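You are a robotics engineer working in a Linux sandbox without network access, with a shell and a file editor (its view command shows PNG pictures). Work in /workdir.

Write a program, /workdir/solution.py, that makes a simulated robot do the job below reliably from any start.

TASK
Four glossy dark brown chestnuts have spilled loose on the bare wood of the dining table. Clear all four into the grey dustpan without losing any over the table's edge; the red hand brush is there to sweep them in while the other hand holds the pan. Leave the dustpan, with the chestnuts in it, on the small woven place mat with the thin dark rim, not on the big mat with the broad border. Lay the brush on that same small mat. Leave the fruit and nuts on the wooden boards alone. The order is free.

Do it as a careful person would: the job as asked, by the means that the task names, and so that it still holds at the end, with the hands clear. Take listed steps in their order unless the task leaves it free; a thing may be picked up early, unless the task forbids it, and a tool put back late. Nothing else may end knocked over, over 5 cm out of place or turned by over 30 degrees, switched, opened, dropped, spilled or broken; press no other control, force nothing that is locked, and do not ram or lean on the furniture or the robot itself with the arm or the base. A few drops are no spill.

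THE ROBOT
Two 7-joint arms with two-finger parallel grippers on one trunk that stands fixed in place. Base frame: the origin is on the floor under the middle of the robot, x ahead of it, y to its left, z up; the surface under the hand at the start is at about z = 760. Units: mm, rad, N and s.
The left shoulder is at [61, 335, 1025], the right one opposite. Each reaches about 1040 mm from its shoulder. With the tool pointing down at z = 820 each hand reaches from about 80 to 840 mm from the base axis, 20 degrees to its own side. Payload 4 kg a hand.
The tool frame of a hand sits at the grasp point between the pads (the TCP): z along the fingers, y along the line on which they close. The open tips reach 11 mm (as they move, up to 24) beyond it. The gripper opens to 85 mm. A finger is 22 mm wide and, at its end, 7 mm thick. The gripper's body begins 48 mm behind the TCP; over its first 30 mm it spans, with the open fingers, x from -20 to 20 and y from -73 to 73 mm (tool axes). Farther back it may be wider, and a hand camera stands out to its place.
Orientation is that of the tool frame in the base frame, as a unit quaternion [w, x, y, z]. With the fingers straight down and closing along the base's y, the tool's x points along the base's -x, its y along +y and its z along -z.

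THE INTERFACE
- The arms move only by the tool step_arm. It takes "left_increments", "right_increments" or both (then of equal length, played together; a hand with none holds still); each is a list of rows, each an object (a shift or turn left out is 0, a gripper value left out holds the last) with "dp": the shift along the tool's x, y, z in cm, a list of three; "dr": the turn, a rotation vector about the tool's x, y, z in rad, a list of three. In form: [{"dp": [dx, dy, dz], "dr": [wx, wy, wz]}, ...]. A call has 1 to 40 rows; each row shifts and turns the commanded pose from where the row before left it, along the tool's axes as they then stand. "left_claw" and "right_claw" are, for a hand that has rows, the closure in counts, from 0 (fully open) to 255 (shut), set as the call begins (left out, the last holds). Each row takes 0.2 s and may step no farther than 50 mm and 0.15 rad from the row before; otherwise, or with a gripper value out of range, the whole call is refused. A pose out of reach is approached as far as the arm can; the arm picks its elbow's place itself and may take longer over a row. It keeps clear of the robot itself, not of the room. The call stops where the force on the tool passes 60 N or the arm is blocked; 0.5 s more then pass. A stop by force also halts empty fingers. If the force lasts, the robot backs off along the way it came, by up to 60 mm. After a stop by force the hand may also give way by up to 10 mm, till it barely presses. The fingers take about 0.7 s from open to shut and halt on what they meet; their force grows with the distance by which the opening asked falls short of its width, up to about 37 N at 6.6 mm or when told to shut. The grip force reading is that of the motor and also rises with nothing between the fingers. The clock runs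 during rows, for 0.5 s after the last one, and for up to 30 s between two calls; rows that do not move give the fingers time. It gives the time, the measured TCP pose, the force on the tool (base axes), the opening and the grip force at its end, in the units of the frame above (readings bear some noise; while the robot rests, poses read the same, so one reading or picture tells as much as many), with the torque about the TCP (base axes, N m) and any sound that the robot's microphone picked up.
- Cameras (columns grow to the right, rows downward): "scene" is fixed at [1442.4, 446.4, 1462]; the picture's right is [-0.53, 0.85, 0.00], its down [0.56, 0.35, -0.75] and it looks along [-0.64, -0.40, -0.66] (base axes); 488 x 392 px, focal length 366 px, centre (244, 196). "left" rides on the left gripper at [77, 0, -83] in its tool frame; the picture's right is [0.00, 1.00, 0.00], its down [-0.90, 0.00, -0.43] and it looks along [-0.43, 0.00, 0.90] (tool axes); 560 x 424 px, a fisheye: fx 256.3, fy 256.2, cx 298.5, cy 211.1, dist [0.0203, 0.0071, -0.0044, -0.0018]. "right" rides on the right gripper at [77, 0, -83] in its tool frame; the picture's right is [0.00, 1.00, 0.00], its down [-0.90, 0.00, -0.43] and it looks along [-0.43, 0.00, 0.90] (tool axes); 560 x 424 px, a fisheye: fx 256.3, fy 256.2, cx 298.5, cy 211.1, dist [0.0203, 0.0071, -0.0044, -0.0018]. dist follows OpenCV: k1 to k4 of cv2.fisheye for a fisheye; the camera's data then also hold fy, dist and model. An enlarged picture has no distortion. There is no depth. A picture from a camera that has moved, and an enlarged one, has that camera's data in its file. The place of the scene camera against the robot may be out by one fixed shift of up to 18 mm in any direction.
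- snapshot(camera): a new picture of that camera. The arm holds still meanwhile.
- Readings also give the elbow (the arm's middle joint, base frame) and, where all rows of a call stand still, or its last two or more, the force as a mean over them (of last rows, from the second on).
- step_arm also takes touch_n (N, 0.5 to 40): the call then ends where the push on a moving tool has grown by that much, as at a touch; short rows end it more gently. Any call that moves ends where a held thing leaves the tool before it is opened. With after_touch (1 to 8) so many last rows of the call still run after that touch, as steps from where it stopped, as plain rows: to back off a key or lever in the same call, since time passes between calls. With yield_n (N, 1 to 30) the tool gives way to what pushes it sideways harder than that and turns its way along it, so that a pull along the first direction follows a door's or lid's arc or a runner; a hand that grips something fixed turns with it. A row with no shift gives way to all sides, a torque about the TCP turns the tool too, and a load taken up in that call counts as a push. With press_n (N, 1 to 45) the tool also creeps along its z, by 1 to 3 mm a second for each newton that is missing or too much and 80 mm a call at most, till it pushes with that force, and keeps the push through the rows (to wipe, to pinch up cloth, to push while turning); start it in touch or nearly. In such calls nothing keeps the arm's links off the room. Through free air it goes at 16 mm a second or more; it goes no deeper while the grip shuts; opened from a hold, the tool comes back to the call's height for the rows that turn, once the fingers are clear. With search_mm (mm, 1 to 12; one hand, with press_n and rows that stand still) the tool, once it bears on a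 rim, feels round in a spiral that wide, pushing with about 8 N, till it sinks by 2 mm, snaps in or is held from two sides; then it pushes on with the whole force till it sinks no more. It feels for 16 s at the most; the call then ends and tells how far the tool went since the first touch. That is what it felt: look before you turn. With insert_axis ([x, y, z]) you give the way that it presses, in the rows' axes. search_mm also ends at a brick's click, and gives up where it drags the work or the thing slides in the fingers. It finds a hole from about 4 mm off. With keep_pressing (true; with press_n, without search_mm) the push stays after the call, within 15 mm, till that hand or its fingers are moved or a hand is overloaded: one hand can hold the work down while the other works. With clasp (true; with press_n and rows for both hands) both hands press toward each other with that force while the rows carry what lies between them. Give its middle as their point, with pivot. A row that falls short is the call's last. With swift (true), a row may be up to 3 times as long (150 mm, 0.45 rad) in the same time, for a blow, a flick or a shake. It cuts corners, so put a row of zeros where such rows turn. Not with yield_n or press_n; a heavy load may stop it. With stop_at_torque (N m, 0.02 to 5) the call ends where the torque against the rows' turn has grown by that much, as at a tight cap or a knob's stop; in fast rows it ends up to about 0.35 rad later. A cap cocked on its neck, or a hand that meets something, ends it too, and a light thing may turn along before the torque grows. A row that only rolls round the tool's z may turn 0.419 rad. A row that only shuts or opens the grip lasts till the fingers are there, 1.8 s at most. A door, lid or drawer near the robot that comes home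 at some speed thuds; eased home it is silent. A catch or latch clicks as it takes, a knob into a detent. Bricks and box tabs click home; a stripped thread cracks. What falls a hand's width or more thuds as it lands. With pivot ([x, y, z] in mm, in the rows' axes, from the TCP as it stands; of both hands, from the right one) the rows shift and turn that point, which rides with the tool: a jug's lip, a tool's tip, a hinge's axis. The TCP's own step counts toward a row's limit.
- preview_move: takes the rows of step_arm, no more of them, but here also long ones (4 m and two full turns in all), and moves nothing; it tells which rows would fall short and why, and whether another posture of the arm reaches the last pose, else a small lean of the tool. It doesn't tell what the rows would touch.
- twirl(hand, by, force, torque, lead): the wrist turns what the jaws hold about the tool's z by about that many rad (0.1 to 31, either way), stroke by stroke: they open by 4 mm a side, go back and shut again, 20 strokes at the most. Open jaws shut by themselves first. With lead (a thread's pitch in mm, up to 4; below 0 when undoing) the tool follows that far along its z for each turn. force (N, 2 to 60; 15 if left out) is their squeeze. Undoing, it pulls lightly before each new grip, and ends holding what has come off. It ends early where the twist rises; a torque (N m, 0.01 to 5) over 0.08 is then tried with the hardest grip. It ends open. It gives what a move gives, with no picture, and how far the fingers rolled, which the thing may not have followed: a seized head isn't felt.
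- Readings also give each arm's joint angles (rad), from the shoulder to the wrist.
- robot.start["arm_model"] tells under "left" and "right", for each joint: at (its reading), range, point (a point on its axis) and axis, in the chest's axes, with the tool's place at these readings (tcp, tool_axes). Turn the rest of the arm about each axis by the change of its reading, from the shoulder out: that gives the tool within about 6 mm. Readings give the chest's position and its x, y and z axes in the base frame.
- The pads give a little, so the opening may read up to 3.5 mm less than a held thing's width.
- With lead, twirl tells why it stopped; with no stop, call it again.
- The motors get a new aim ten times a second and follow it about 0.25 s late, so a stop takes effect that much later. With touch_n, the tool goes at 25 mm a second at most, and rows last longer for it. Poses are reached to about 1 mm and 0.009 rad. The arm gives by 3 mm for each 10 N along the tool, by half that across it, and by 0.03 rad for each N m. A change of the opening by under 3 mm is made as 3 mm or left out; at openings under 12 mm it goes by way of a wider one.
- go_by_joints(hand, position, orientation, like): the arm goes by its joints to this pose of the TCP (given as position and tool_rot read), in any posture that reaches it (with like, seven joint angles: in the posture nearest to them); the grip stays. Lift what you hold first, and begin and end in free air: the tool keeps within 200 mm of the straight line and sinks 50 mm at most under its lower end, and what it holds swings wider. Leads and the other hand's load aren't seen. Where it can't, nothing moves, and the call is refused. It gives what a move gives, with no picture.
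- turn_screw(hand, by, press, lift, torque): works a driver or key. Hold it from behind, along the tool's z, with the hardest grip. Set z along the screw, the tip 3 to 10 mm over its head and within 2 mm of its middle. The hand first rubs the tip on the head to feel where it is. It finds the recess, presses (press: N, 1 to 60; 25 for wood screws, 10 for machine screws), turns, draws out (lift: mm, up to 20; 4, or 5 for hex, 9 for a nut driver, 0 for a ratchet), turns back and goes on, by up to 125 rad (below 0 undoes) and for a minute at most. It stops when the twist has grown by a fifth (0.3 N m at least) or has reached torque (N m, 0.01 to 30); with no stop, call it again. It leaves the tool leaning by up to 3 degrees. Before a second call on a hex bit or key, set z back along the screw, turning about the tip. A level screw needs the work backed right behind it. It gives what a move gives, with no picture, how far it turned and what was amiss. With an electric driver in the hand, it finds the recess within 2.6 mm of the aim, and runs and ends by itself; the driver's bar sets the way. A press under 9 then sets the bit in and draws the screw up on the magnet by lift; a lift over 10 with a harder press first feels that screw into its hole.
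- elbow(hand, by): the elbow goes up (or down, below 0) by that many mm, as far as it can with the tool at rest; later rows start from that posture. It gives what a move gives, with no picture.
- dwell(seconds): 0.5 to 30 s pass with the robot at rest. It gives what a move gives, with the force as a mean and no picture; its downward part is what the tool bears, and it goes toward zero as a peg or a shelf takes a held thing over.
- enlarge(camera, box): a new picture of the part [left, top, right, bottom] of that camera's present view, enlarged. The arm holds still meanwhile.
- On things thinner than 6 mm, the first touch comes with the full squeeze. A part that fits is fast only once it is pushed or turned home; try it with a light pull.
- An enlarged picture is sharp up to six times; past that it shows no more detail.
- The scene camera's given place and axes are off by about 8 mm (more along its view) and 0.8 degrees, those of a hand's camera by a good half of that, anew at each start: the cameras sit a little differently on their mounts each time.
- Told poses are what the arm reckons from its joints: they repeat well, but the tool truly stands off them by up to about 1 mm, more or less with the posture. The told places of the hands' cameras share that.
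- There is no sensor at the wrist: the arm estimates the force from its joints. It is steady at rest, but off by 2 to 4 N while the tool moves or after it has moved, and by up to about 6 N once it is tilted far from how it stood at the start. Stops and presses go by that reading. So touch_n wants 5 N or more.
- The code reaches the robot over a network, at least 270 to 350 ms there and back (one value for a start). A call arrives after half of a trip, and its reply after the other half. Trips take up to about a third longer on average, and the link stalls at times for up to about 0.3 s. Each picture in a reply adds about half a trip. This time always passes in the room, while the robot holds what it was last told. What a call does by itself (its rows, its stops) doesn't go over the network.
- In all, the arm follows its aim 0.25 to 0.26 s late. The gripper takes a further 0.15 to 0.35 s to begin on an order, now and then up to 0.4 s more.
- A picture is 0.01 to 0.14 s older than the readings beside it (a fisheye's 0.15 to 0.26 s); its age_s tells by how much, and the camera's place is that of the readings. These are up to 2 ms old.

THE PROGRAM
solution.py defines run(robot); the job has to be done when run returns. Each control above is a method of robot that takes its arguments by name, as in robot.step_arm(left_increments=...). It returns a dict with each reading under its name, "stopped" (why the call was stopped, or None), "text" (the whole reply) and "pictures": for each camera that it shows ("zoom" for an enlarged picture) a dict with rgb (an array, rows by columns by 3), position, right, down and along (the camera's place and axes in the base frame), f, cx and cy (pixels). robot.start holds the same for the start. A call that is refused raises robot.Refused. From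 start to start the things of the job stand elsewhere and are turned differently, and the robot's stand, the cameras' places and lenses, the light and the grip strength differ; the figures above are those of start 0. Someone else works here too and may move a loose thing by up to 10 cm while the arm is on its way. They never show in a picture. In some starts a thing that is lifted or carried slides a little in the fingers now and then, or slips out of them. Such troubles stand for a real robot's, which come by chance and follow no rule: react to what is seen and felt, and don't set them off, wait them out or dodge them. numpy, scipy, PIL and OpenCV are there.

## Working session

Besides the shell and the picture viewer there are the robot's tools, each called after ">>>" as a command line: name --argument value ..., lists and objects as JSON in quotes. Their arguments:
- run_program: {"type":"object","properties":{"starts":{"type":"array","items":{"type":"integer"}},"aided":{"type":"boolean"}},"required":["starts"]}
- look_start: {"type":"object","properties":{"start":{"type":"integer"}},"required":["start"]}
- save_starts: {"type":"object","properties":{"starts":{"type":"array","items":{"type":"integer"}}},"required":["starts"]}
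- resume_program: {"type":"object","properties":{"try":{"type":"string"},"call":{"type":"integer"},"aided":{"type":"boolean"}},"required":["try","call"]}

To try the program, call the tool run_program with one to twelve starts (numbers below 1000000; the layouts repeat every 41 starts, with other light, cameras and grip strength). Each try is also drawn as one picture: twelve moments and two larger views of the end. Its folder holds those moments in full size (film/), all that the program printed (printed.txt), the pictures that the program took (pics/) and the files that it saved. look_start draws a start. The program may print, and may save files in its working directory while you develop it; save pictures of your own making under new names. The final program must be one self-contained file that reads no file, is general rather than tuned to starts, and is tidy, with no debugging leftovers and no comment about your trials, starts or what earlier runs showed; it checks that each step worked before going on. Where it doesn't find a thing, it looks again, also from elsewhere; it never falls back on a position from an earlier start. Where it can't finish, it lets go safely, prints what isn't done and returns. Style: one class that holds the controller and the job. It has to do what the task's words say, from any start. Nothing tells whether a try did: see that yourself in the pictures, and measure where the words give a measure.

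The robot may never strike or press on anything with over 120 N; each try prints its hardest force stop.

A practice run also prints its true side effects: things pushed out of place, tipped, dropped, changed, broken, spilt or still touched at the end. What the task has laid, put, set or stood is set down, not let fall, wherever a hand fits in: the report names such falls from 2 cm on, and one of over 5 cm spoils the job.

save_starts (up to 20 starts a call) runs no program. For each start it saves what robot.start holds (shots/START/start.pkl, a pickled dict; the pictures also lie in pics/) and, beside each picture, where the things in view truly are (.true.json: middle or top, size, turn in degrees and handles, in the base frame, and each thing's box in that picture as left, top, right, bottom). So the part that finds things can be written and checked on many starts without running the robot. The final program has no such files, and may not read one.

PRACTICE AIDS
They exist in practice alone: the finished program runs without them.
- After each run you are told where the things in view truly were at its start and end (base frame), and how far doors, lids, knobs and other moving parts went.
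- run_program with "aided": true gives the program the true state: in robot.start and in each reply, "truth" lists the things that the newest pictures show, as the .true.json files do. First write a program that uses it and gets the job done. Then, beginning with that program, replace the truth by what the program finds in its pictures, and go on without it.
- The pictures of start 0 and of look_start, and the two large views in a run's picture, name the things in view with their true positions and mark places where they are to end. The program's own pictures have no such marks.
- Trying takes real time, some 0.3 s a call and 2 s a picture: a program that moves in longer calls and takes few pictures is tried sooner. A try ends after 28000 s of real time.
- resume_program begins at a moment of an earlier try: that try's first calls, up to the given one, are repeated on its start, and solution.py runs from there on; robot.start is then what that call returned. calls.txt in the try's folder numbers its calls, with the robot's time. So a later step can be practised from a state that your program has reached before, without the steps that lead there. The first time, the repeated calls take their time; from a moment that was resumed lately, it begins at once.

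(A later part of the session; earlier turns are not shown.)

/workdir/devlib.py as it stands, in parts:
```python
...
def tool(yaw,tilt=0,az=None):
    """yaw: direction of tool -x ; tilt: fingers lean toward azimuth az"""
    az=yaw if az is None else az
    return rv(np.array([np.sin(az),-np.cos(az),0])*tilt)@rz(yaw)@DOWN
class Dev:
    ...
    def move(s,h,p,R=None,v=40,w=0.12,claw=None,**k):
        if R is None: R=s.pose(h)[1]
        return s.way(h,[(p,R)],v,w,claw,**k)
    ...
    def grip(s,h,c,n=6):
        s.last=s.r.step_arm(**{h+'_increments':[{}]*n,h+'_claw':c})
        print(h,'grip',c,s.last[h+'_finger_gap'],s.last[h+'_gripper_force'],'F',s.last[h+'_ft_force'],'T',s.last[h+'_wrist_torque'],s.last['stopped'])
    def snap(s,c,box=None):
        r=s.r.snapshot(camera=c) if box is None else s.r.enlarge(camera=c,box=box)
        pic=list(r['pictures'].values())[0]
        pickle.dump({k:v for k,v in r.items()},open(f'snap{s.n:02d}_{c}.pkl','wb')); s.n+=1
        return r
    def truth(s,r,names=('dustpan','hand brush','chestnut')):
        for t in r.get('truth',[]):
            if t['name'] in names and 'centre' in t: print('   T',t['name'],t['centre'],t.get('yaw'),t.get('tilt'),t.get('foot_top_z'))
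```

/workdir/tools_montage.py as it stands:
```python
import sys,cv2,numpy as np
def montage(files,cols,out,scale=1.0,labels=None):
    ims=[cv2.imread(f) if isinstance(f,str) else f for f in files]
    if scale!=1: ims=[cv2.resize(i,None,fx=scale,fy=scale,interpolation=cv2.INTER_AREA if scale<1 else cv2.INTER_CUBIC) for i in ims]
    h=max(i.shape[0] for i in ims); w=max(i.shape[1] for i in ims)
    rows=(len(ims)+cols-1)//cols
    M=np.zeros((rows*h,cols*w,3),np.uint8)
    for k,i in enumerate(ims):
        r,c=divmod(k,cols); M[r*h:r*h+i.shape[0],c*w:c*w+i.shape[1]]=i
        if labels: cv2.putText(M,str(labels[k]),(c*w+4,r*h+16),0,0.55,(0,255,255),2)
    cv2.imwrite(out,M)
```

```bash
cd /workdir; ls runs/004_start2 runs/004_start2/pics; cut -c1-900 runs/004_start2/printed.txt | head -70; cat runs/004_start2/calls.txt | cut -c1-200 | head -8; python3 -c "
from tools_montage import *
import glob
f=sorted(glob.glob('runs/004_start2/pics/*.png')); print(f)
f=[x for x in f if not '000_' in x]
montage(f[:12],4,'tmp/m1.png',labels=[x.split('/')[-1] for x in f])"
```

```text
runs/004_start2:
calls.txt
film
film.png
pics
printed.txt
snap00_right.pkl
snap01_right.pkl
snap02_right.pkl
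snap03_right.pkl
snap04_right.pkl
snap05_right.pkl
snap06_right.pkl
snap07_right.pkl
snap08_right.pkl
snap09_right.pkl
snap10_scene.pkl
solution.py

runs/004_start2/pics:
000_left.json
000_left.png
000_right.json
000_right.png
000_scene.json
000_scene.png
002_right.json
002_right.png
003_zoom.json
003_zoom.png
010_right.json
010_right.png
012_right.json
012_right.png
015_right.json
015_right.png
017_right.json
017_right.png
019_right.json
019_right.png
022_right.json
022_right.png
025_right.json
025_right.png
027_right.json
027_right.png
029_zoom.json
029_zoom.png
dict_keys(['stopped', 'text', 'time_s', 'left_position', 'left_tool_rot', 'left_ft_force', 'left_wrist_torque', 'left_finger_gap', 'left_gripper_force', 'left_joint angles', 'left_elbow', 'right_position', 'right_tool_rot', 'right_ft_force', 'right_wrist_torque', 'right_finger_gap', 'right_gripper_force', 'right_joint angles', 'right_elbow', 'chest position', 'chest axes', 'truth', 'pictures', 'arm_model'])
['Refused', '__class__', '__copy__', '__deepcopy__', '__delattr__', '__dict__', '__dir__', '__doc__', '__eq__', '__firstlineno__', '__format__', '__ge__', '__getattr__', '__getattribute__', '__getstate__', '__gt__', '__hash__', '__init__', '__init_subclass__', '__le__', '__lt__', '__module__', '__ne__', '__new__', '__reduce__', '__reduce_ex__', '__repr__', '__setattr__', '__sizeof__', '__static_attributes__', '__str__', '__subclasshook__', '__weakref__', '_answer', '_n', 'start']
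right at [ 650.5 -229.   999. ] err [ 0.5  1.  -1. ] rot err 0.002 F [1.1, 0.6, -0.6] T [0.09, 0.11, -0.15] gap 85.3 0.0 q [0.719, 0.639, 0.935, 1.382, -0.585, 1.08, -2.899] t 1.7
dict_keys(['stopped', 'text', 'time_s', 'left_position', 'left_tool_rot', 'left_ft_force', 'left_wrist_torque', 'left_finger_gap', 'left_gripper_force', 'left_joint angles', 'left_elbow', 'right_position', 'right_tool_rot', 'right_ft_force', 'right_wrist_torque', 'right_finger_gap', 'right_gripper_force', 'right_joint angles', 'right_elbow', "right joints allow a turn about the tool's z of", 'chest position', 'chest axes', 'truth', 'pictures'])
time_s: 1.7
left_position: [453.0, 80.6, 1033.3]
left_tool_rot: [0.0, -0.001, 1.0, 0.0]
left_ft_force: [-0.8, -1.0, -0.1]
left_wrist_torque: [0.06, -0.14, 0.03]
left_finger_gap: 85.3
left_gripper_force: 0.0
left_joint angles: [0.26, 0.431, -0.469, 1.4, 0.194, 1.356, 2.407]
left_elbow: [228.8, 291.0, 1408.0]
right_position: [650.5, -229.0, 999.0]
right_tool_rot: [0.15, 0.001, 0.989, 0.0]
right_ft_force: [1.1, 0.6, -0.6]
right_wrist_torque: [0.09, 0.11, -0.15]
right_finger_gap: 85.3
right_gripper_force: 0.0
right_joint angles: [0.719, 0.639, 0.935, 1.382, -0.585, 1.08, -2.899]
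right_elbow: [257.2, -168.1, 1360.0]
right joints allow a turn about the tool's z of: [0.349, -6.283]
chest position: [-0.1, 0.1, 1024.8]
chest axes: [[1.0, 0.0, -0.0001], [0.0, 1.0, 0.0], [0.0001, 0.0, 1.0]]
dict_keys([])
dict_keys(['stopped', 'text', 'taken', 'truth', 'pictures'])
taken
2.08 times; it has an f, cx and cy of its own
{'position': array([ 551.3, -230.1, 1058.1]), 'right': array([-1.e-04,  1.e+00, -1.e-04]), 'down': array([7.343e-01, 1.000e-04, 6.788e-01]), 'along': array([ 6.788e-01, -1.000e-04, -7.343e-01]), 'f': 532.6, 'cx': 275.9, 'cy': 282.6, 'age_s': 0.192} (560, 560, 3)
{'stopped': None, 'text': 'right hand would fall short: row 2, 3 (row 2: joint 7 at its end (1 is at the shoulder); short by 148.0 mm and 0.0 rad; no clear posture reaches the last pose from here)', 'right hand would fall short': 'row 2, 3 (row 2: joint 7 at its end (1 is at the shoulder); short by 148.0 mm and 0.0 rad; no clear posture reaches the last pose from here)', 'truth': [{'name': 'chestnut', 'centre': [548.0, -110.0, 769.0], 'size': [34.0, 30.0, 19.0], 'yaw': 146.0, 'tilt': 0, 'foot_top_z': [760.0, 779.0]}, {'name': 'dustpan', 'top': [915.0, -206.0, 765.0], 'size': [143.0, 202.0], 'yaw': 11.0}, {'name': 'chestnut', 'centre': [568.0, -314.0, 770.0], 'size': [35.0, 31.0, 19.0], 'yaw': 13.0, 'tilt': 0, 'foot_top_z': [760.0, 779.0]}, {'name': 'chestnut', 'centre': [574.0, -258.0, 769.0], 'size': [34.0, 30.0, 19.0], 'yaw': -44.0, 'tilt': 0, 'foot_top_z': [760.0, 779.0]}, {'name': 'c
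{'stopped': None, 'text': 'every row is in reach', 'every row is in reach': '', 'truth': [{'name': 'chestnut', 'centre': [548.0, -110.0, 769.0], 'size': [34.0, 30.0, 19.0], 'yaw': 146.0, 'tilt': 0, 'foot_top_z': [760.0, 779.0]}, {'name': 'dustpan', 'top': [915.0, -206.0, 765.0], 'size': [143.0, 202.0], 'yaw': 11.0}, {'name': 'chestnut', 'centre': [568.0, -314.0, 770.0], 'size': [35.0, 31.0, 19.0], 'yaw': 13.0, 'tilt': 0, 'foot_top_z': [760.0, 779.0]}, {'name': 'chestnut', 'centre': [574.0, -258.0, 769.0], 'size': [34.0, 30.0, 19.0], 'yaw': -44.0, 'tilt': 0, 'foot_top_z': [760.0, 779.0]}, {'name': 'chestnut', 'centre': [571.0, -448.0, 769.0], 'size': [34.0, 30.0, 19.0], 'yaw': -131.0, 'tilt': 0, 'foot_top_z': [760.0, 779.0]}, {'name': 'dustpan', 'centre': [878.0, -213.0, 792.0], 'size': [343.0, 245.0, 64.0], 'yaw': 11.0, 'tilt': 0, 'foot_top_z': [760.0, 824.0], 'handles': [[762.0, -237.0,
{'stopped': None, 'text': 'right hand would fall short: row 1 (row 1: joint 7 at its end (1 is at the shoulder); short by 1.0 mm and 0.942 rad; another posture of the arm reaches the last pose)', 'right hand would fall short': 'row 1 (row 1: joint 7 at its end (1 is at the shoulder); short by 1.0 mm and 0.942 rad; another posture of the arm reaches the last pose)', 'truth': [{'name': 'chestnut', 'centre': [548.0, -110.0, 769.0], 'size': [34.0, 30.0, 19.0], 'yaw': 146.0, 'tilt': 0, 'foot_top_z': [760.0, 779.0]}, {'name': 'dustpan', 'top': [915.0, -206.0, 765.0], 'size': [143.0, 202.0], 'yaw': 11.0}, {'name': 'chestnut', 'centre': [568.0, -314.0, 770.0], 'size': [35.0, 31.0, 19.0], 'yaw': 13.0, 'tilt': 0, 'foot_top_z': [760.0, 779.0]}, {'name': 'chestnut', 'centre': [574.0, -258.0, 769.0], 'size': [34.0, 30.0, 19.0], 'yaw': -44.0, 'tilt': 0, 'foot_top_z': [760.0, 779.0]}, {'name': 'chestnu
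{'stopped': None, 'text': 'every row is in reach', 'every row is in reach': '', 'truth': [{'name': 'chestnut', 'centre': [548.0, -110.0, 769.0], 'size': [34.0, 30.0, 19.0], 'yaw': 146.0, 'tilt': 0, 'foot_top_z': [760.0, 779.0]}, {'name': 'dustpan', 'top': [915.0, -206.0, 765.0], 'size': [143.0, 202.0], 'yaw': 11.0}, {'name': 'chestnut', 'centre': [568.0, -314.0, 770.0], 'size': [35.0, 31.0, 19.0], 'yaw': 13.0, 'tilt': 0, 'foot_top_z': [760.0, 779.0]}, {'name': 'chestnut', 'centre': [574.0, -258.0, 769.0], 'size': [34.0, 30.0, 19.0], 'yaw': -44.0, 'tilt': 0, 'foot_top_z': [760.0, 779.0]}, {'name': 'chestnut', 'centre': [571.0, -448.0, 769.0], 'size': [34.0, 30.0, 19.0], 'yaw': -131.0, 'tilt': 0, 'foot_top_z': [760.0, 779.0]}, {'name': 'dustpan', 'centre': [878.0, -213.0, 792.0], 'size': [343.0, 245.0, 64.0], 'yaw': 11.0, 'tilt': 0, 'foot_top_z': [760.0, 824.0], 'handles': [[762.0, -237.0,
right at [ 719.7 -231.   900. ] err [-0.3 -1.   0. ] rot err 0.008 F [0.3, -0.2, -0.2] T [0.15, -0.01, -0.02] gap 85.3 0.1 q [0.632, 0.778, 0.777, 1.52, -0.81, 0.621, -2.71] t 5.5
right at [ 800.  -329.7  930.8] err [0.  0.3 0.8] rot err 0.007 F [0.9, -0.4, -2.7] T [0.2, -0.03, 0.12] gap 85.3 0.1 q [0.208, 0.878, 0.506, 1.014, -0.511, 0.946, -1.663] t 9.0
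right at [ 749.8 -230.   999.1] err [-0.2  0.  -0.9] rot err 0.006 F [2.5, -0.9, 0.1] T [0.19, 0.34, -0.05] gap 85.3 0.0 q [0.269, 0.876, 0.356, 0.688, -0.26, 1.408, -0.991] t 12.1
right at [ 749.5 -230.2 1000. ] err [-0.5 -0.2  0. ] rot err 0.007 F [0.2, -0.7, 0.6] T [0.06, -0.03, 0.03] gap 85.3 0.1 q [0.218, 0.869, 0.195, 0.681, -0.127, 1.401, -0.133] t 15.1
right at [ 850.  -229.7  981.2] err [0.  0.3 1.2] rot err 0.006 F [0.3, -0.3, -0.4] T [0.27, 0.0, 0.0] gap 85.3 0.1 q [0.232, 0.881, 0.208, 0.846, -0.115, 0.874, -0.134] t 17.1
right at [ 599.7 -229.2 1000. ] err [-0.3  0.8  0. ] rot err 0.007 F [1.3, -0.1, -0.1] T [0.14, 0.19, 0.19] gap 85.3 0.1 q [0.297, 0.606, 0.211, 1.169, -0.117, 1.374, -0.141] t 19.9
right at [ 650.2 -129.8  899. ] err [ 0.2  0.2 -1. ] rot err 0.005 F [2.4, 0.9, 1.5] T [-0.09, 0.48, 0.08] gap 85.3 0.0 q [0.536, 0.899, 0.513, 0.995, -0.405, 1.339, -1.674] t 23.9
right at [651.  -79.6 839.9] err [ 1.   0.4 -0.1] rot err 0.005 F [3.1, 1.0, 0.2] T [-0.14, 0.46, 0.06] gap 85.3 0.1 q [0.286, 0.925, 0.243, 1.222, -0.801, 1.089, -1.302] t 26.4
right at [ 649.1 -131.2  950.2] err [-0.9 -1.2  0.2] rot err 0.01 F [0.2, 0.2, 0.7] T [-0.01, 0.04, -0.15] gap 85.3 0.1 q [0.529, 0.848, 0.522, 0.925, -0.387, 1.44, -1.693] t 28.6
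1 1.7 s step_arm
2 2.0 s snapshot
3 2.5 s enlarge
4 3.0 s preview_move
5 3.3 s preview_move
6 3.6 s preview_move
7 3.9 s preview_move
8 5.5 s step_arm
['runs/004_start2/pics/000_left.png', 'runs/004_start2/pics/000_right.png', 'runs/004_start2/pics/000_scene.png', 'runs/004_start2/pics/002_right.png', 'runs/004_start2/pics/003_zoom.png', 'runs/004_start2/pics/010_right.png', 'runs/004_start2/pics/012_right.png', 'runs/004_start2/pics/015_right.png', 'runs/004_start2/pics/017_right.png', 'runs/004_start2/pics/019_right.png', 'runs/004_start2/pics/022_right.png', 'runs/004_start2/pics/025_right.png', 'runs/004_start2/pics/027_right.png', 'runs/004_start2/pics/029_zoom.png']
```

View /workdir/tmp/m1.png

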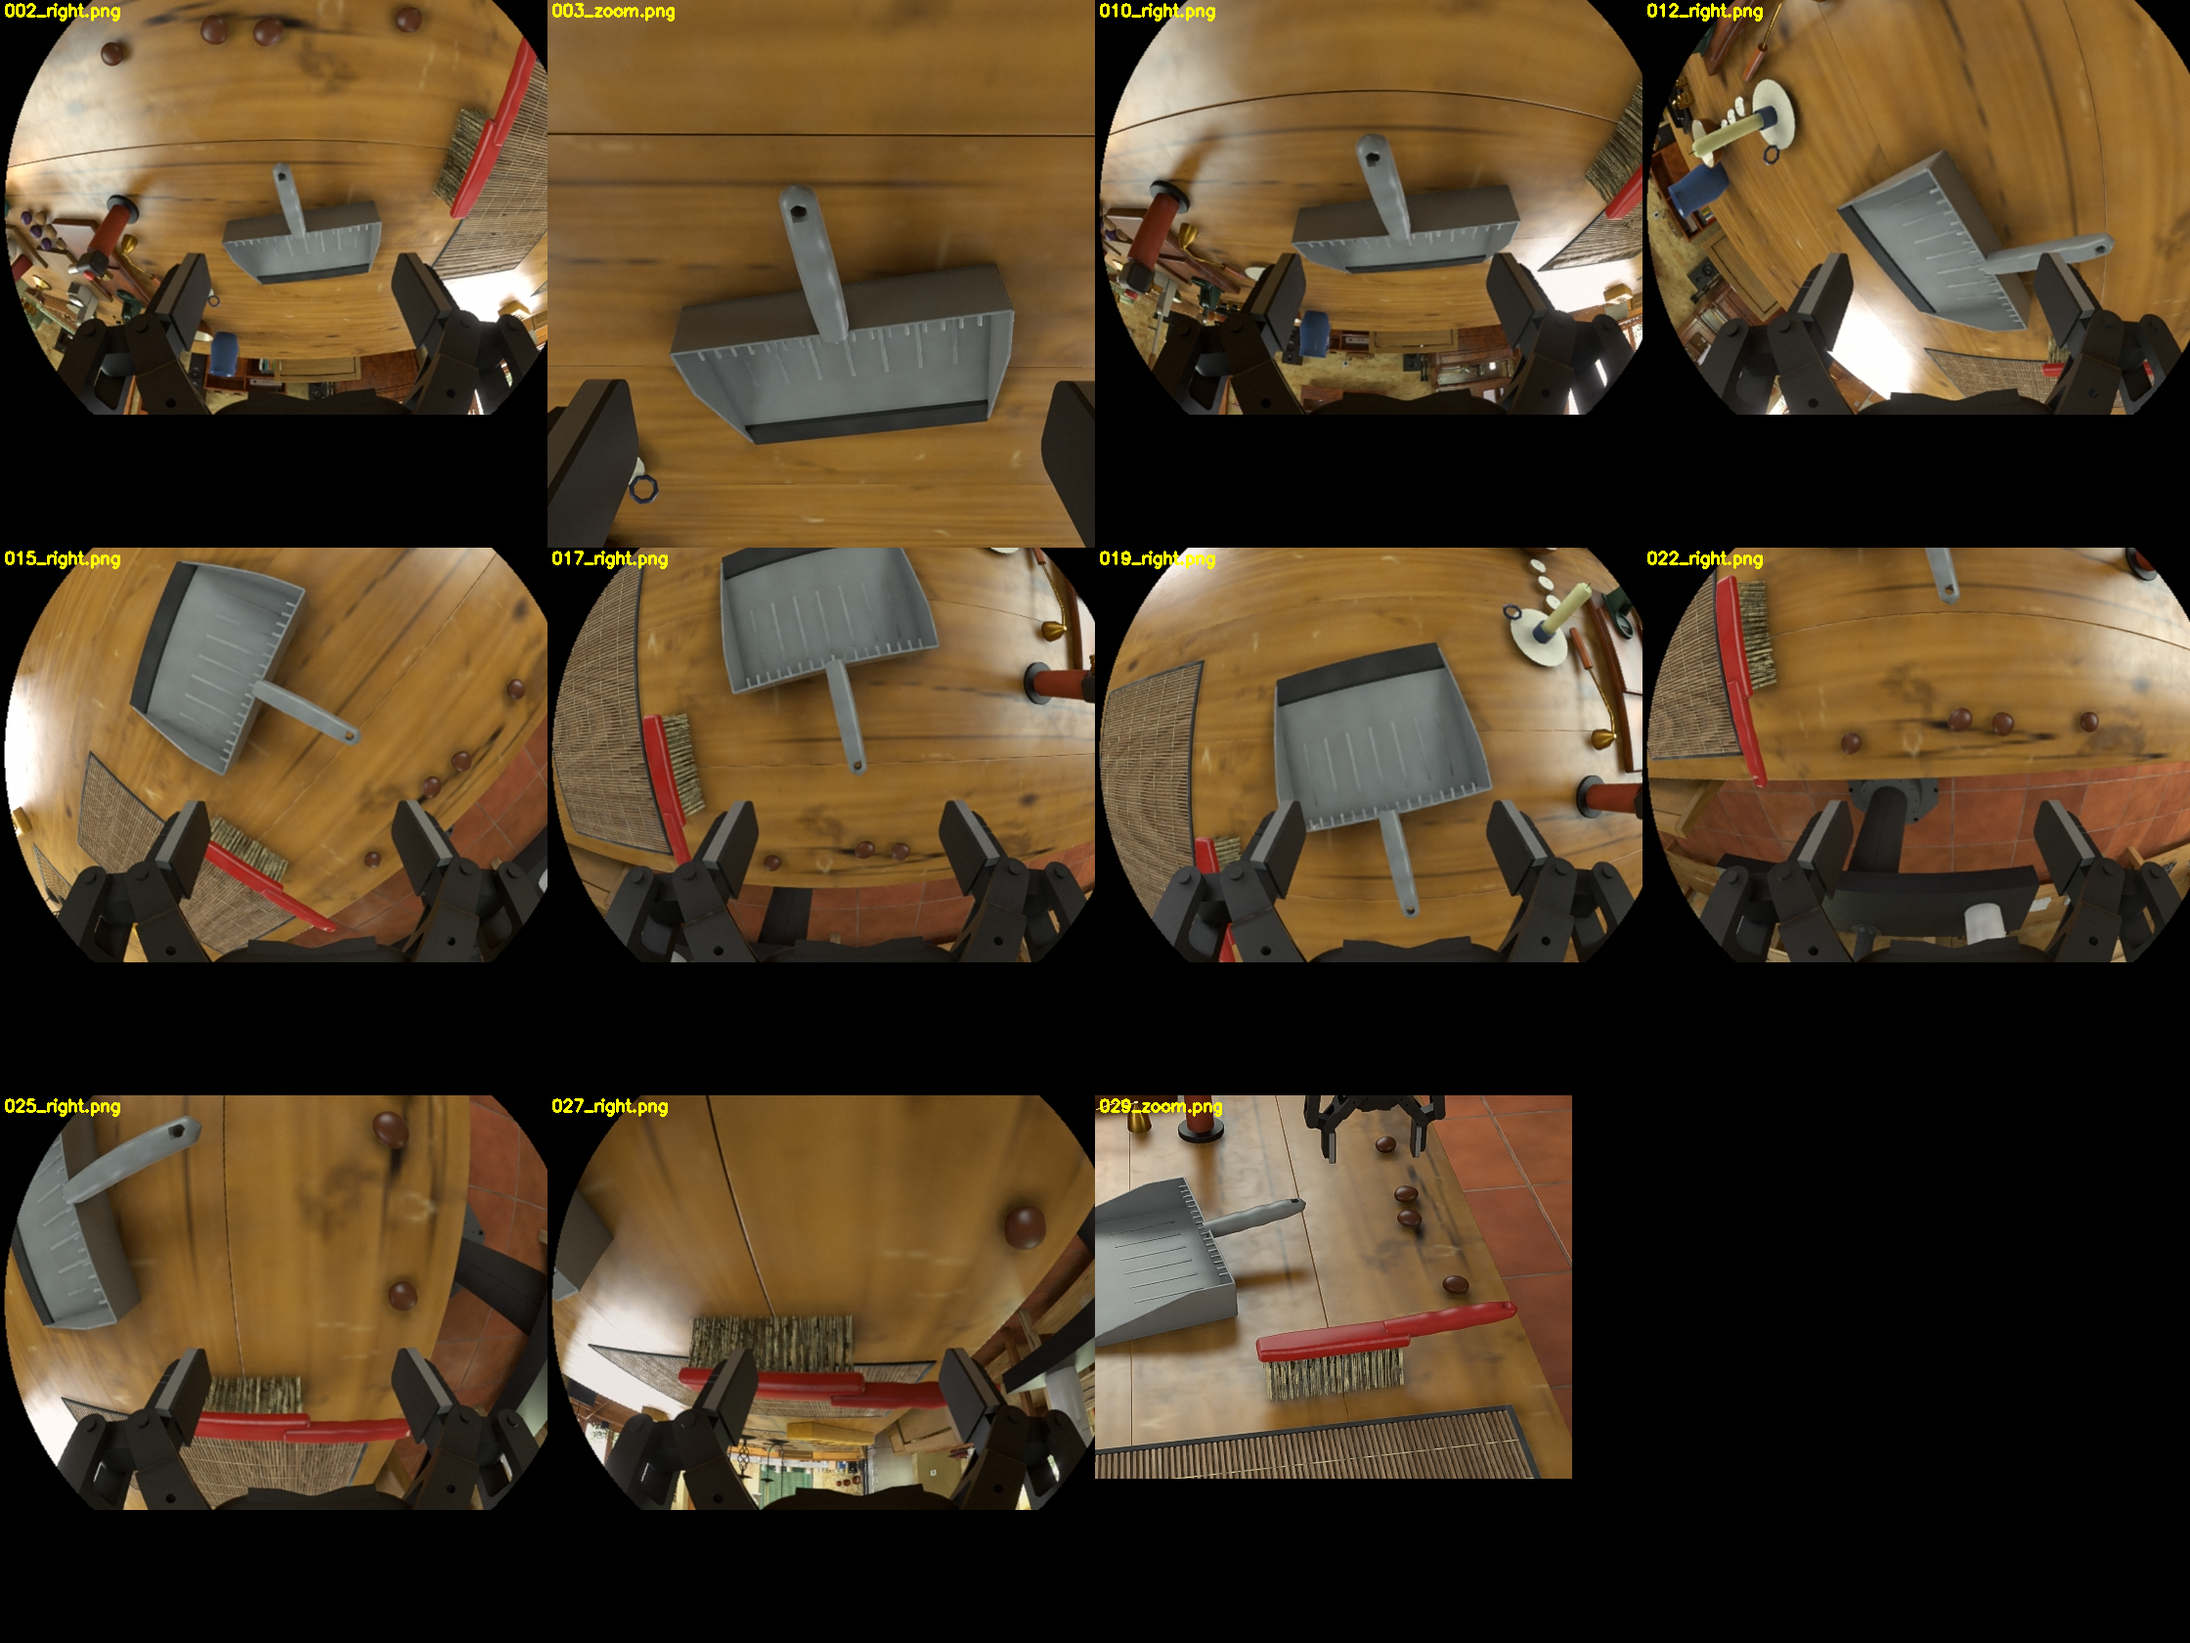

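```bash
cd /workdir; cat > camlib.py <<'E'
import numpy as np, cv2, pickle, json
def project(c,P):
    P=np.asarray(P,float)-np.asarray(c['position'])
    x=P@np.asarray(c['right']);y=P@np.asarray(c['down']);z=P@np.asarray(c['along'])
    if c.get('model')=='fisheye':
        r=np.hypot(x,y)+1e-9; t=np.arctan2(r,z); k=c['dist']; t2=t*t
        d=t*(1+t2*(k[0]+t2*(k[1]+t2*(k[2]+t2*k[3]))))
        return np.stack([c['cx']+c['f']*d*x/r,c['cy']+c['fy']*d*y/r],-1)
    return np.stack([c['cx']+c['f']*x/z,c['cy']+c['f']*y/z],-1)
def loadpic(png):
    c=json.load(open(png[:-4]+'.json')); c['rgb']=cv2.imread(png)[:,:,::-1].copy(); return c
def ortho(c,x0,x1,y0,y1,z=760,res=1.0):
    X,Y=np.meshgrid(np.arange(x1,x0,-res),np.arange(y1,y0,-res),indexing='ij')
    uv=project(c,np.stack([X,Y,np.full_like(X,z)],-1)).astype(np.float32)
    return cv2.remap(c['rgb'],uv[...,0],uv[...,1],cv2.INTER_CUBIC)
E
cat > fitm.py <<'E'
from camlib import *
from tools_montage import *
import glob
def place(P,c,yaw):
    a=np.radians(yaw); R=np.array([[np.cos(a),-np.sin(a),0],[np.sin(a),np.cos(a),0],[0,0,1]])
    return np.asarray(P,float)@R.T+[c[0],c[1],760]
side=[(171.5,122,0),(171.5,122,4),(20,113,50),(-42,110,56),(-42,110,0),(171.5,122,0)]
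pan=[side,[(a,-b,c) for a,b,c in side],[(171.5,122,0),(171.5,-122,0)],[(135,119,5),(135,-119,5)],[(-42,110,56),(-42,-110,56)],[(-42,110,0),(-42,-110,0)],
 [(-42,10,45),(-171,10,58),(-171,-10,58),(-42,-10,45)]]
def box(x0,x1,w,z0,z1):
    return [[(x0,w,z),(x1,w,z),(x1,-w,z),(x0,-w,z),(x0,w,z)] for z in (z0,z1)]
brush=box(-25,142,18,48,64)+box(-15,135,15,0,48)+[[(-142,0,70),(-10,0,58)]]
def draw(f,S=2):
    c=loadpic(f); im=cv2.resize(c['rgb'][:,:,::-1],None,fx=S,fy=S,interpolation=cv2.INTER_CUBIC)
    for m,cc,y in ((pan,(878,-213),11),(brush,(655,19),2)):
        for l in m:
            l=np.array(l,float); pts=np.concatenate([np.linspace(a,b,10) for a,b in zip(l[:-1],l[1:])])
            uv=project(c,place(pts,cc,y))*S
            cv2.polylines(im,[(uv*8).astype(np.int32)],False,(0,255,0),1,cv2.LINE_AA,3)
    return im
if __name__=='__main__':
    d='runs/004_start2/pics/'
    montage([draw(d+f) for f in ['003_zoom.png','029_zoom.png','019_right.png','027_right.png']],2,'tmp/m1.png')
E
python3 fitm.py; python3 - <<'E'
import pickle
for s in range(41):
    d=pickle.load(open(f'/workdir/shots/{s}/start.pkl','rb'))
    if s<8 or s in(17,19,22,24): print(s,d['left_joint angles'],d['right_joint angles'],d['left_tool_rot'],d['right_tool_rot'])
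E
```

```text
0 [0.227, 0.428, -0.504, 1.408, 0.206, 1.356, 2.403] [-0.538, 0.504, -1.182, 1.395, 0.464, 1.545, 2.532] [0.0, -0.001, 1.0, 0.0] [0.0, 0.0, 1.0, 0.0]
1 [-0.215, 0.497, -0.815, 1.375, 0.358, 1.419, 2.548] [-0.808, 0.557, -1.468, 1.496, 0.553, 1.578, 2.505] [0.0, 0.0, 1.0, -0.001] [0.001, 0.0, 1.0, 0.0]
2 [0.26, 0.431, -0.469, 1.4, 0.194, 1.356, 2.407] [0.497, 0.538, 0.967, 1.438, -0.443, 1.395, -2.662] [0.0, -0.001, 1.0, 0.0] [0.001, 0.0, 1.0, 0.0]
3 [-0.045, 0.574, -0.707, 1.365, 0.37, 1.337, 2.475] [0.506, 0.454, 0.901, 1.532, -0.36, 1.332, -2.709] [0.0, 0.0, 1.0, 0.0] [-0.001, -0.001, 1.0, 0.0]
4 [0.148, 0.34, -0.52, 1.29, 0.168, 1.553, 2.494] [-0.878, 0.508, -1.478, 1.464, 0.506, 1.618, 2.58] [0.0, 0.0, 1.0, 0.0] [0.0, 0.0, 1.0, 0.0]
5 [-0.031, 0.457, -0.55, 1.339, 0.237, 1.41, 2.632] [-0.663, 0.473, -1.508, 1.538, 0.473, 1.571, 2.304] [0.0, 0.0, 1.0, 0.001] [0.001, 0.0, 1.0, 0.0]
6 [0.164, 0.599, -0.522, 1.218, 0.29, 1.396, 2.482] [-0.871, 0.668, -1.587, 1.628, 0.668, 1.536, 2.395] [0.0, 0.0, 1.0, 0.0] [-0.001, 0.0, 1.0, -0.001]
7 [0.26, 0.372, -0.415, 1.328, 0.147, 1.471, 2.477] [-0.757, 0.62, -1.471, 1.546, 0.618, 1.531, 2.421] [0.0, 0.0, 1.0, 0.0] [0.001, 0.0, 1.0, 0.0]
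17 [0.796, 0.476, -0.134, 1.382, 0.063, 1.288, 2.21] [-0.304, 0.34, 0.408, 1.611, -0.141, 1.22, -2.402] [0.0, 0.0, 1.0, 0.0] [0.0, 0.0, 1.0, 0.0]
19 [1.004, 0.393, 0.265, 1.367, -0.103, 1.396, 2.402] [-0.082, 0.504, 0.665, 1.332, -0.307, 1.408, -2.405] [0.0, 0.0, 1.0, -0.001] [-0.001, -0.001, 1.0, 0.0]
22 [-0.154, 0.279, 0.513, 1.45, -0.136, 1.449, -2.475] [0.831, 0.382, 0.0, 1.25, 0.0, 1.51, 2.311] [0.0, 0.0, 1.0, 0.0] [0.0, 0.0, 1.0, -0.001]
24 [0.553, 0.742, -0.182, 0.702, 0.122, 1.705, 2.47] [-1.232, -0.117, -0.637, 1.761, -0.07, 1.475, -2.538] [0.0, -0.001, 1.0, -0.001] [0.0, 0.0, 1.0, 0.0]
```

View /workdir/tmp/m1.png

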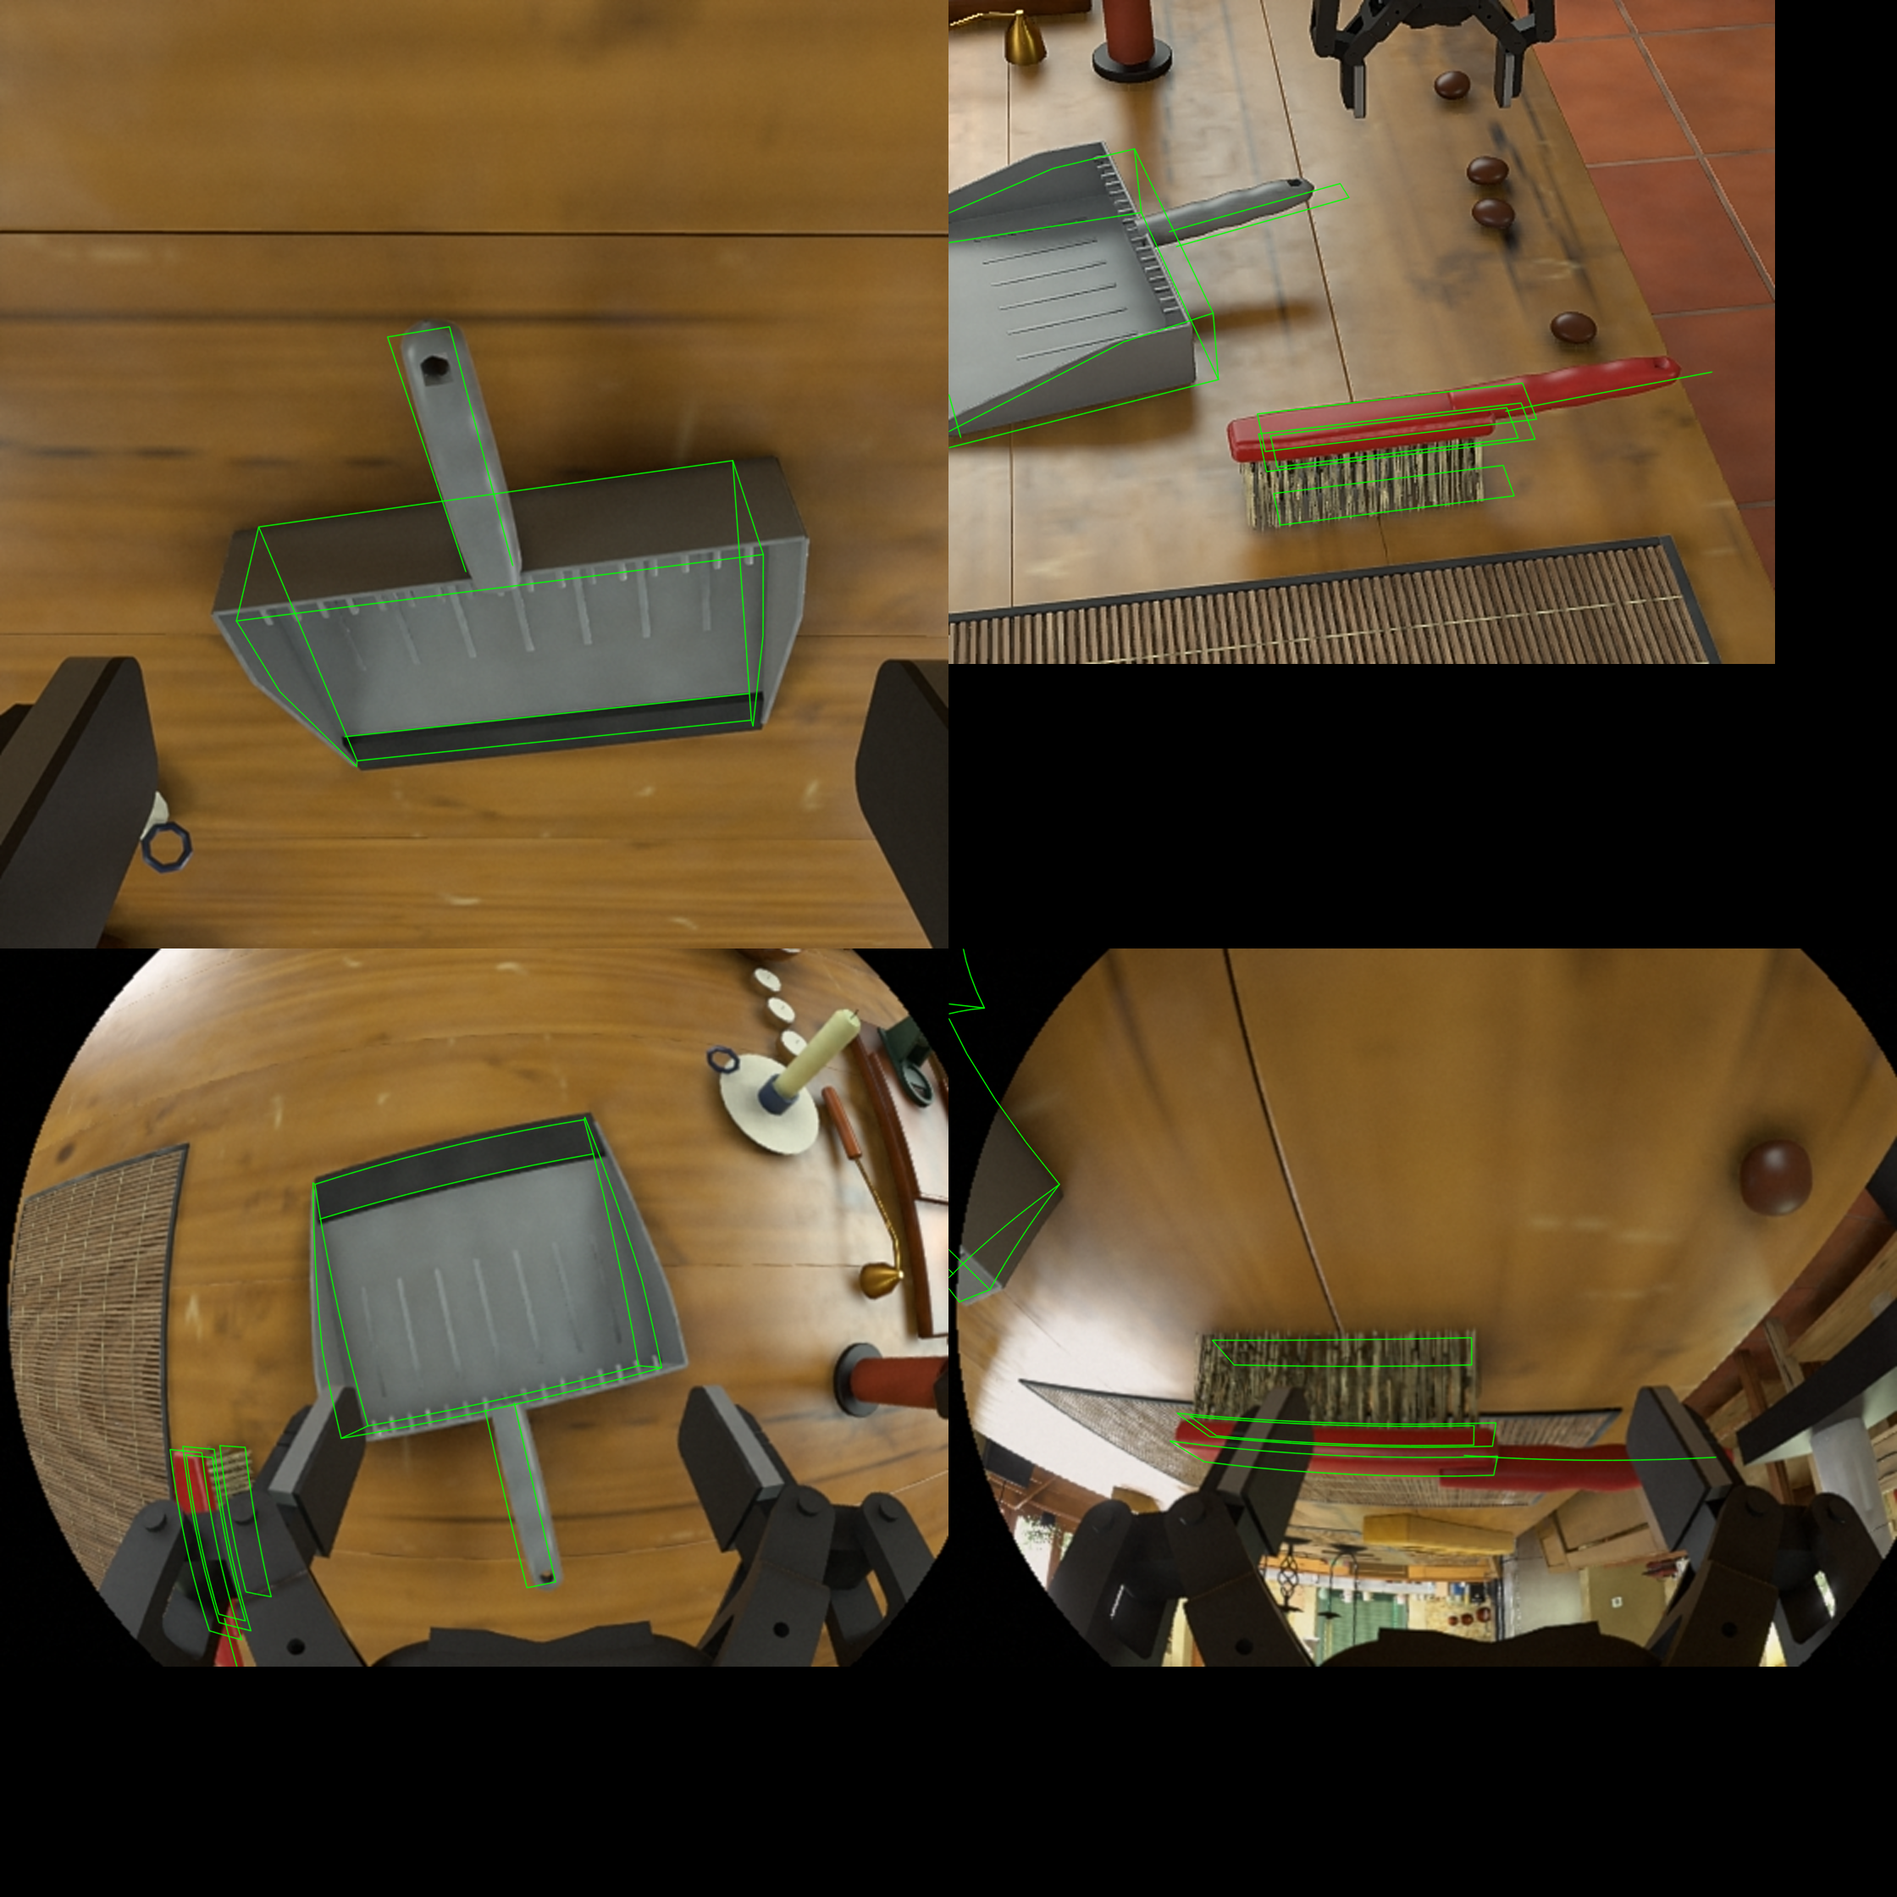

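```bash
cd /workdir; cat > exp2.py <<'E'
def find(r,n): return [t for t in r['truth'] if t['name']==n and 'centre' in t]
def at(t,u,v,z):
    a=np.radians(t['yaw']); return np.array([t['centre'][0]+u*np.cos(a)-v*np.sin(a),t['centre'][1]+u*np.sin(a)+v*np.cos(a),760+z])
def run(robot):
    d=Dev(robot); N=('dustpan',)
    pan=find(robot.start,'dustpan')[0]; a=np.radians(pan['yaw'])
    d.move('right',[600,-300,1000],tool(1.5))
    d.move('right',[650,-250,950],tool(3.0))
    R=tool(a+np.pi,0.25,a)
    p=at(pan,-85,0,44)
    d.move('right',p-R[:,2]*80,R); d.snap('right')
    d.move('right',p,R,v=15); d.grip('right',255); d.truth(d.last,N); d.snap('right')
    d.move('right',p+[0,0,40],R,v=8); d.truth(d.last,N); d.last=robot.dwell(seconds=3); print(d.last['right_ft_force'],d.last['right_wrist_torque']); d.truth(d.last,N); d.snap('right'); d.snap('scene',[100,60,280,200])
    d.move('right',p+[-60,0,40],R,v=30); d.move('right',p+[0,0,40],R,v=30); d.truth(d.last,N)
    d.move('right',p,R,v=8); d.truth(d.last,N); d.grip('right',0); d.truth(d.last,N)
    d.move('right',p-R[:,2]*80,R)
    # side wall
    pan=find(d.last,'dustpan')[0]; a=np.radians(pan['yaw'])
    R=tool(a+np.pi,0.75,a)
    p=at(pan,20,-121,28)
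    d.move('right',p+[0,0,100],R,claw=120); d.snap('right')
    d.move('right',p,R,v=15); d.grip('right',255); d.truth(d.last,N); d.snap('right')
    d.move('right',p+[0,0,40],R,v=8); d.truth(d.last,N); d.last=robot.dwell(seconds=3); print(d.last['right_ft_force'],d.last['right_wrist_torque']); d.truth(d.last,N); d.snap('right'); d.snap('scene',[100,60,280,200])
    d.move('right',p+[-60,0,40],R,v=30); d.move('right',p+[0,0,40],R,v=30); d.truth(d.last,N)
    d.move('right',p,R,v=8); d.truth(d.last,N); d.grip('right',120); d.truth(d.last,N)
    d.move('right',p+[-60,0,120],R,claw=120)
    # brush
    N=('hand brush',)
    b=find(d.last,'hand brush')[0]; a=np.radians(b['yaw'])
    R=tool(a+np.pi,0.3,a); p=at(b,-50,0,58)
    d.move('right',p+[0,0,100],R,claw=0); d.snap('right')
    d.move('right',p,R,v=15); d.grip('right',255); d.truth(d.last,N); d.snap('right')
    d.move('right',p+[0,0,40],R,v=8); d.truth(d.last,N); d.last=robot.dwell(seconds=3); print(d.last['right_ft_force'],d.last['right_wrist_torque']); d.truth(d.last,N); d.snap('right')
    for z in (3,0,-2,-4,-7):
        d.move('right',p+[0,0,z],R,v=8); d.truth(d.last,N)
    d.snap('scene',[180,130,330,220])
    d.move('right',p,R,v=8); d.grip('right',0); d.truth(d.last,N)
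    d.move('right',p+[0,0,100],R)
E
sed -i 's/,'"'"'q'"'"',s.last\[h+'"'"'_joint angles'"'"'\]//' devlib.py; cat devlib.py exp2.py > solution.py
```

```text
(no output)
```

>>> run_program --starts '[2]' --aided true

```text
start 2: the program ran to its end; ended at 83 s after 47 calls; force stops 0; side effects: none; picture: runs/005_start2/film.png
truly, at the start (base frame, mm): chestnut middle [548.0, -110.0, 769.0], turned 146.0 degrees; dustpan top [915.0, -206.0, 765.0], turned 11.0 degrees; chestnut middle [568.0, -314.0, 770.0], turned 13.0 degrees; chestnut middle [574.0, -258.0, 769.0], turned -44.0 degrees; chestnut middle [571.0, -448.0, 769.0], turned -131.0 degrees; dustpan middle [878.0, -213.0, 792.0], turned 11.0 degrees; bamboo place mat middle [810.0, 280.0, 762.0], turned 90.0 degrees; hand brush middle [655.0, 19.0, 799.0], turned 2.0 degrees; torch spark button middle [827.0, -532.0, 908.0], slid to -0.0 (shut 0.0, open 4.0); torch gas valve middle [855.0, -531.0, 887.0], turned to 0.0 degrees (shut 0.0, open 90.0); cook's torch middle [838.0, -562.0, 832.0], turned 20.0 degrees
truly, at the end (base frame, mm): chestnut middle [548.0, -110.0, 769.0], turned 146.0 degrees; dustpan top [903.0, -205.0, 765.0], turned 12.0 degrees; chestnut middle [568.0, -314.0, 770.0], turned 13.0 degrees; chestnut middle [574.0, -258.0, 769.0], turned -44.0 degrees; chestnut middle [571.0, -448.0, 769.0], turned -131.0 degrees; dustpan middle [866.0, -213.0, 792.0], turned 12.0 degrees; bamboo place mat middle [810.0, 280.0, 762.0], turned 90.0 degrees; hand brush middle [655.0, 19.0, 799.0], turned 2.0 degrees
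truly, parts that move: torch spark button slides from 0 (shut) to 4 (open) mm: -0 at the start, -0 to -0 on the way, -0 at the end; torch gas valve turns from 0 (shut) to 90 (open) degrees: 0 at the start, 0 to 0 on the way, 0 at the end
 -0.3, -2.8] T [-0.16, 0.05, -0.13] gap 3.2 27.0 t 47.8
   T dustpan [865.0, -212.0, 828.0] 12.0 1 [793.0, 862.0]
right at [ 911.  -328.5  789.6] err [ 1.3 -0.3  1.6] rot err 0.008 F [1.4, -1.1, -2.4] T [0.14, 0.05, -0.15] gap 3.2 26.1 t 49.6
   T dustpan [866.0, -213.0, 792.0] 12.0 0 [760.0, 824.0]
right grip 120 44.7 0.2 F [1.9, -1.8, -1.1] T [0.42, 0.09, -0.09] None
   T dustpan [866.0, -213.0, 792.0] 12.0 0 [760.0, 824.0]
right at [ 850.  -328.4  908.4] err [ 0.3 -0.2  0.4] rot err 0.003 F [1.4, -0.6, -1.3] T [0.22, 0.03, -0.13] gap 44.7 0.1 t 54.0
right at [604.   17.1 917.7] err [-1.  -0.2 -0.3] rot err 0.006 F [1.4, -0.1, 0.1] T [0.02, 0.13, -0.08] gap 84.7 0.0 t 60.8
right at [604.1  16.8 912.1] err [-0.9 -0.5 94.1] rot err 0.006 F [1.1, 0.1, 0.7] T [0.04, 0.02, -0.04] gap 84.7 0.0 t 63.1
right grip 255 0.0 22.8 F [1.1, 0.2, 0.7] T [0.04, 0.01, -0.04] None
   T hand brush [655.0, 19.0, 799.0] 2.0 0 [760.0, 838.0]
right at [604.   16.6 911.8] err [-1.  -0.7 53.8] rot err 0.006 F [1.0, 0.2, 0.7] T [0.04, 0.01, -0.04] gap 0.0 22.9 t 67.6
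   T hand brush [655.0, 19.0, 799.0] 2.0 0 [760.0, 838.0]
[1.1, 0.1, 0.7] [0.04, 0.01, -0.05]
   T hand brush [655.0, 19.0, 799.0] 2.0 0 [760.0, 838.0]
right at [604.   16.6 911.8] err [-1.  -0.7 90.8] rot err 0.006 F [1.1, 0.2, 0.7] T [0.03, 0.02, -0.04] gap 0.0 22.7 t 72.9
   T hand brush [655.0, 19.0, 799.0] 2.0 0 [760.0, 838.0]
right at [604.   16.6 911.8] err [-1.  -0.7 93.8] rot err 0.006 F [1.1, 0.1, 0.7] T [0.05, 0.02, -0.03] gap 0.0 23.4 t 74.0
   T hand brush [655.0, 19.0, 799.0] 2.0 0 [760.0, 838.0]
right at [604.   16.6 911.8] err [-1.  -0.7 95.8] rot err 0.006 F [1.1, 0.2, 0.7] T [0.03, 0.01, -0.04] gap 0.0 23.4 t 75.0
   T hand brush [655.0, 19.0, 799.0] 2.0 0 [760.0, 838.0]
right at [604.   16.6 911.8] err [-1.  -0.7 97.8] rot err 0.006 F [1.1, 0.1, 0.7] T [0.04, 0.02, -0.04] gap 0.0 23.2 t 76.1
   T hand brush [655.0, 19.0, 799.0] 2.0 0 [760.0, 838.0]
right at [604.   16.6 911.8] err [ -1.   -0.7 100.8] rot err 0.006 F [1.0, 0.1, 0.6] T [0.04, 0.01, -0.04] gap 0.0 22.9 t 77.1
   T hand brush [655.0, 19.0, 799.0] 2.0 0 [760.0, 838.0]
right at [604.   16.6 911.8] err [-1.  -0.7 93.8] rot err 0.006 F [1.1, 0.1, 0.7] T [0.04, 0.01, -0.03] gap 0.0 22.8 t 78.5
right grip 0 85.3 0.0 F [0.9, -0.3, 1.1] T [0.11, -0.01, -0.02] None
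   T hand brush [655.0, 19.0, 799.0] 2.0 0 [760.0, 838.0]
right at [605.   17.2 918.7] err [-0.  -0.1  0.7] rot err 0.008 F [1.5, 1.1, 1.3] T [-0.15, 0.12, -0.19] gap 85.3 0.0 t 82.4
```

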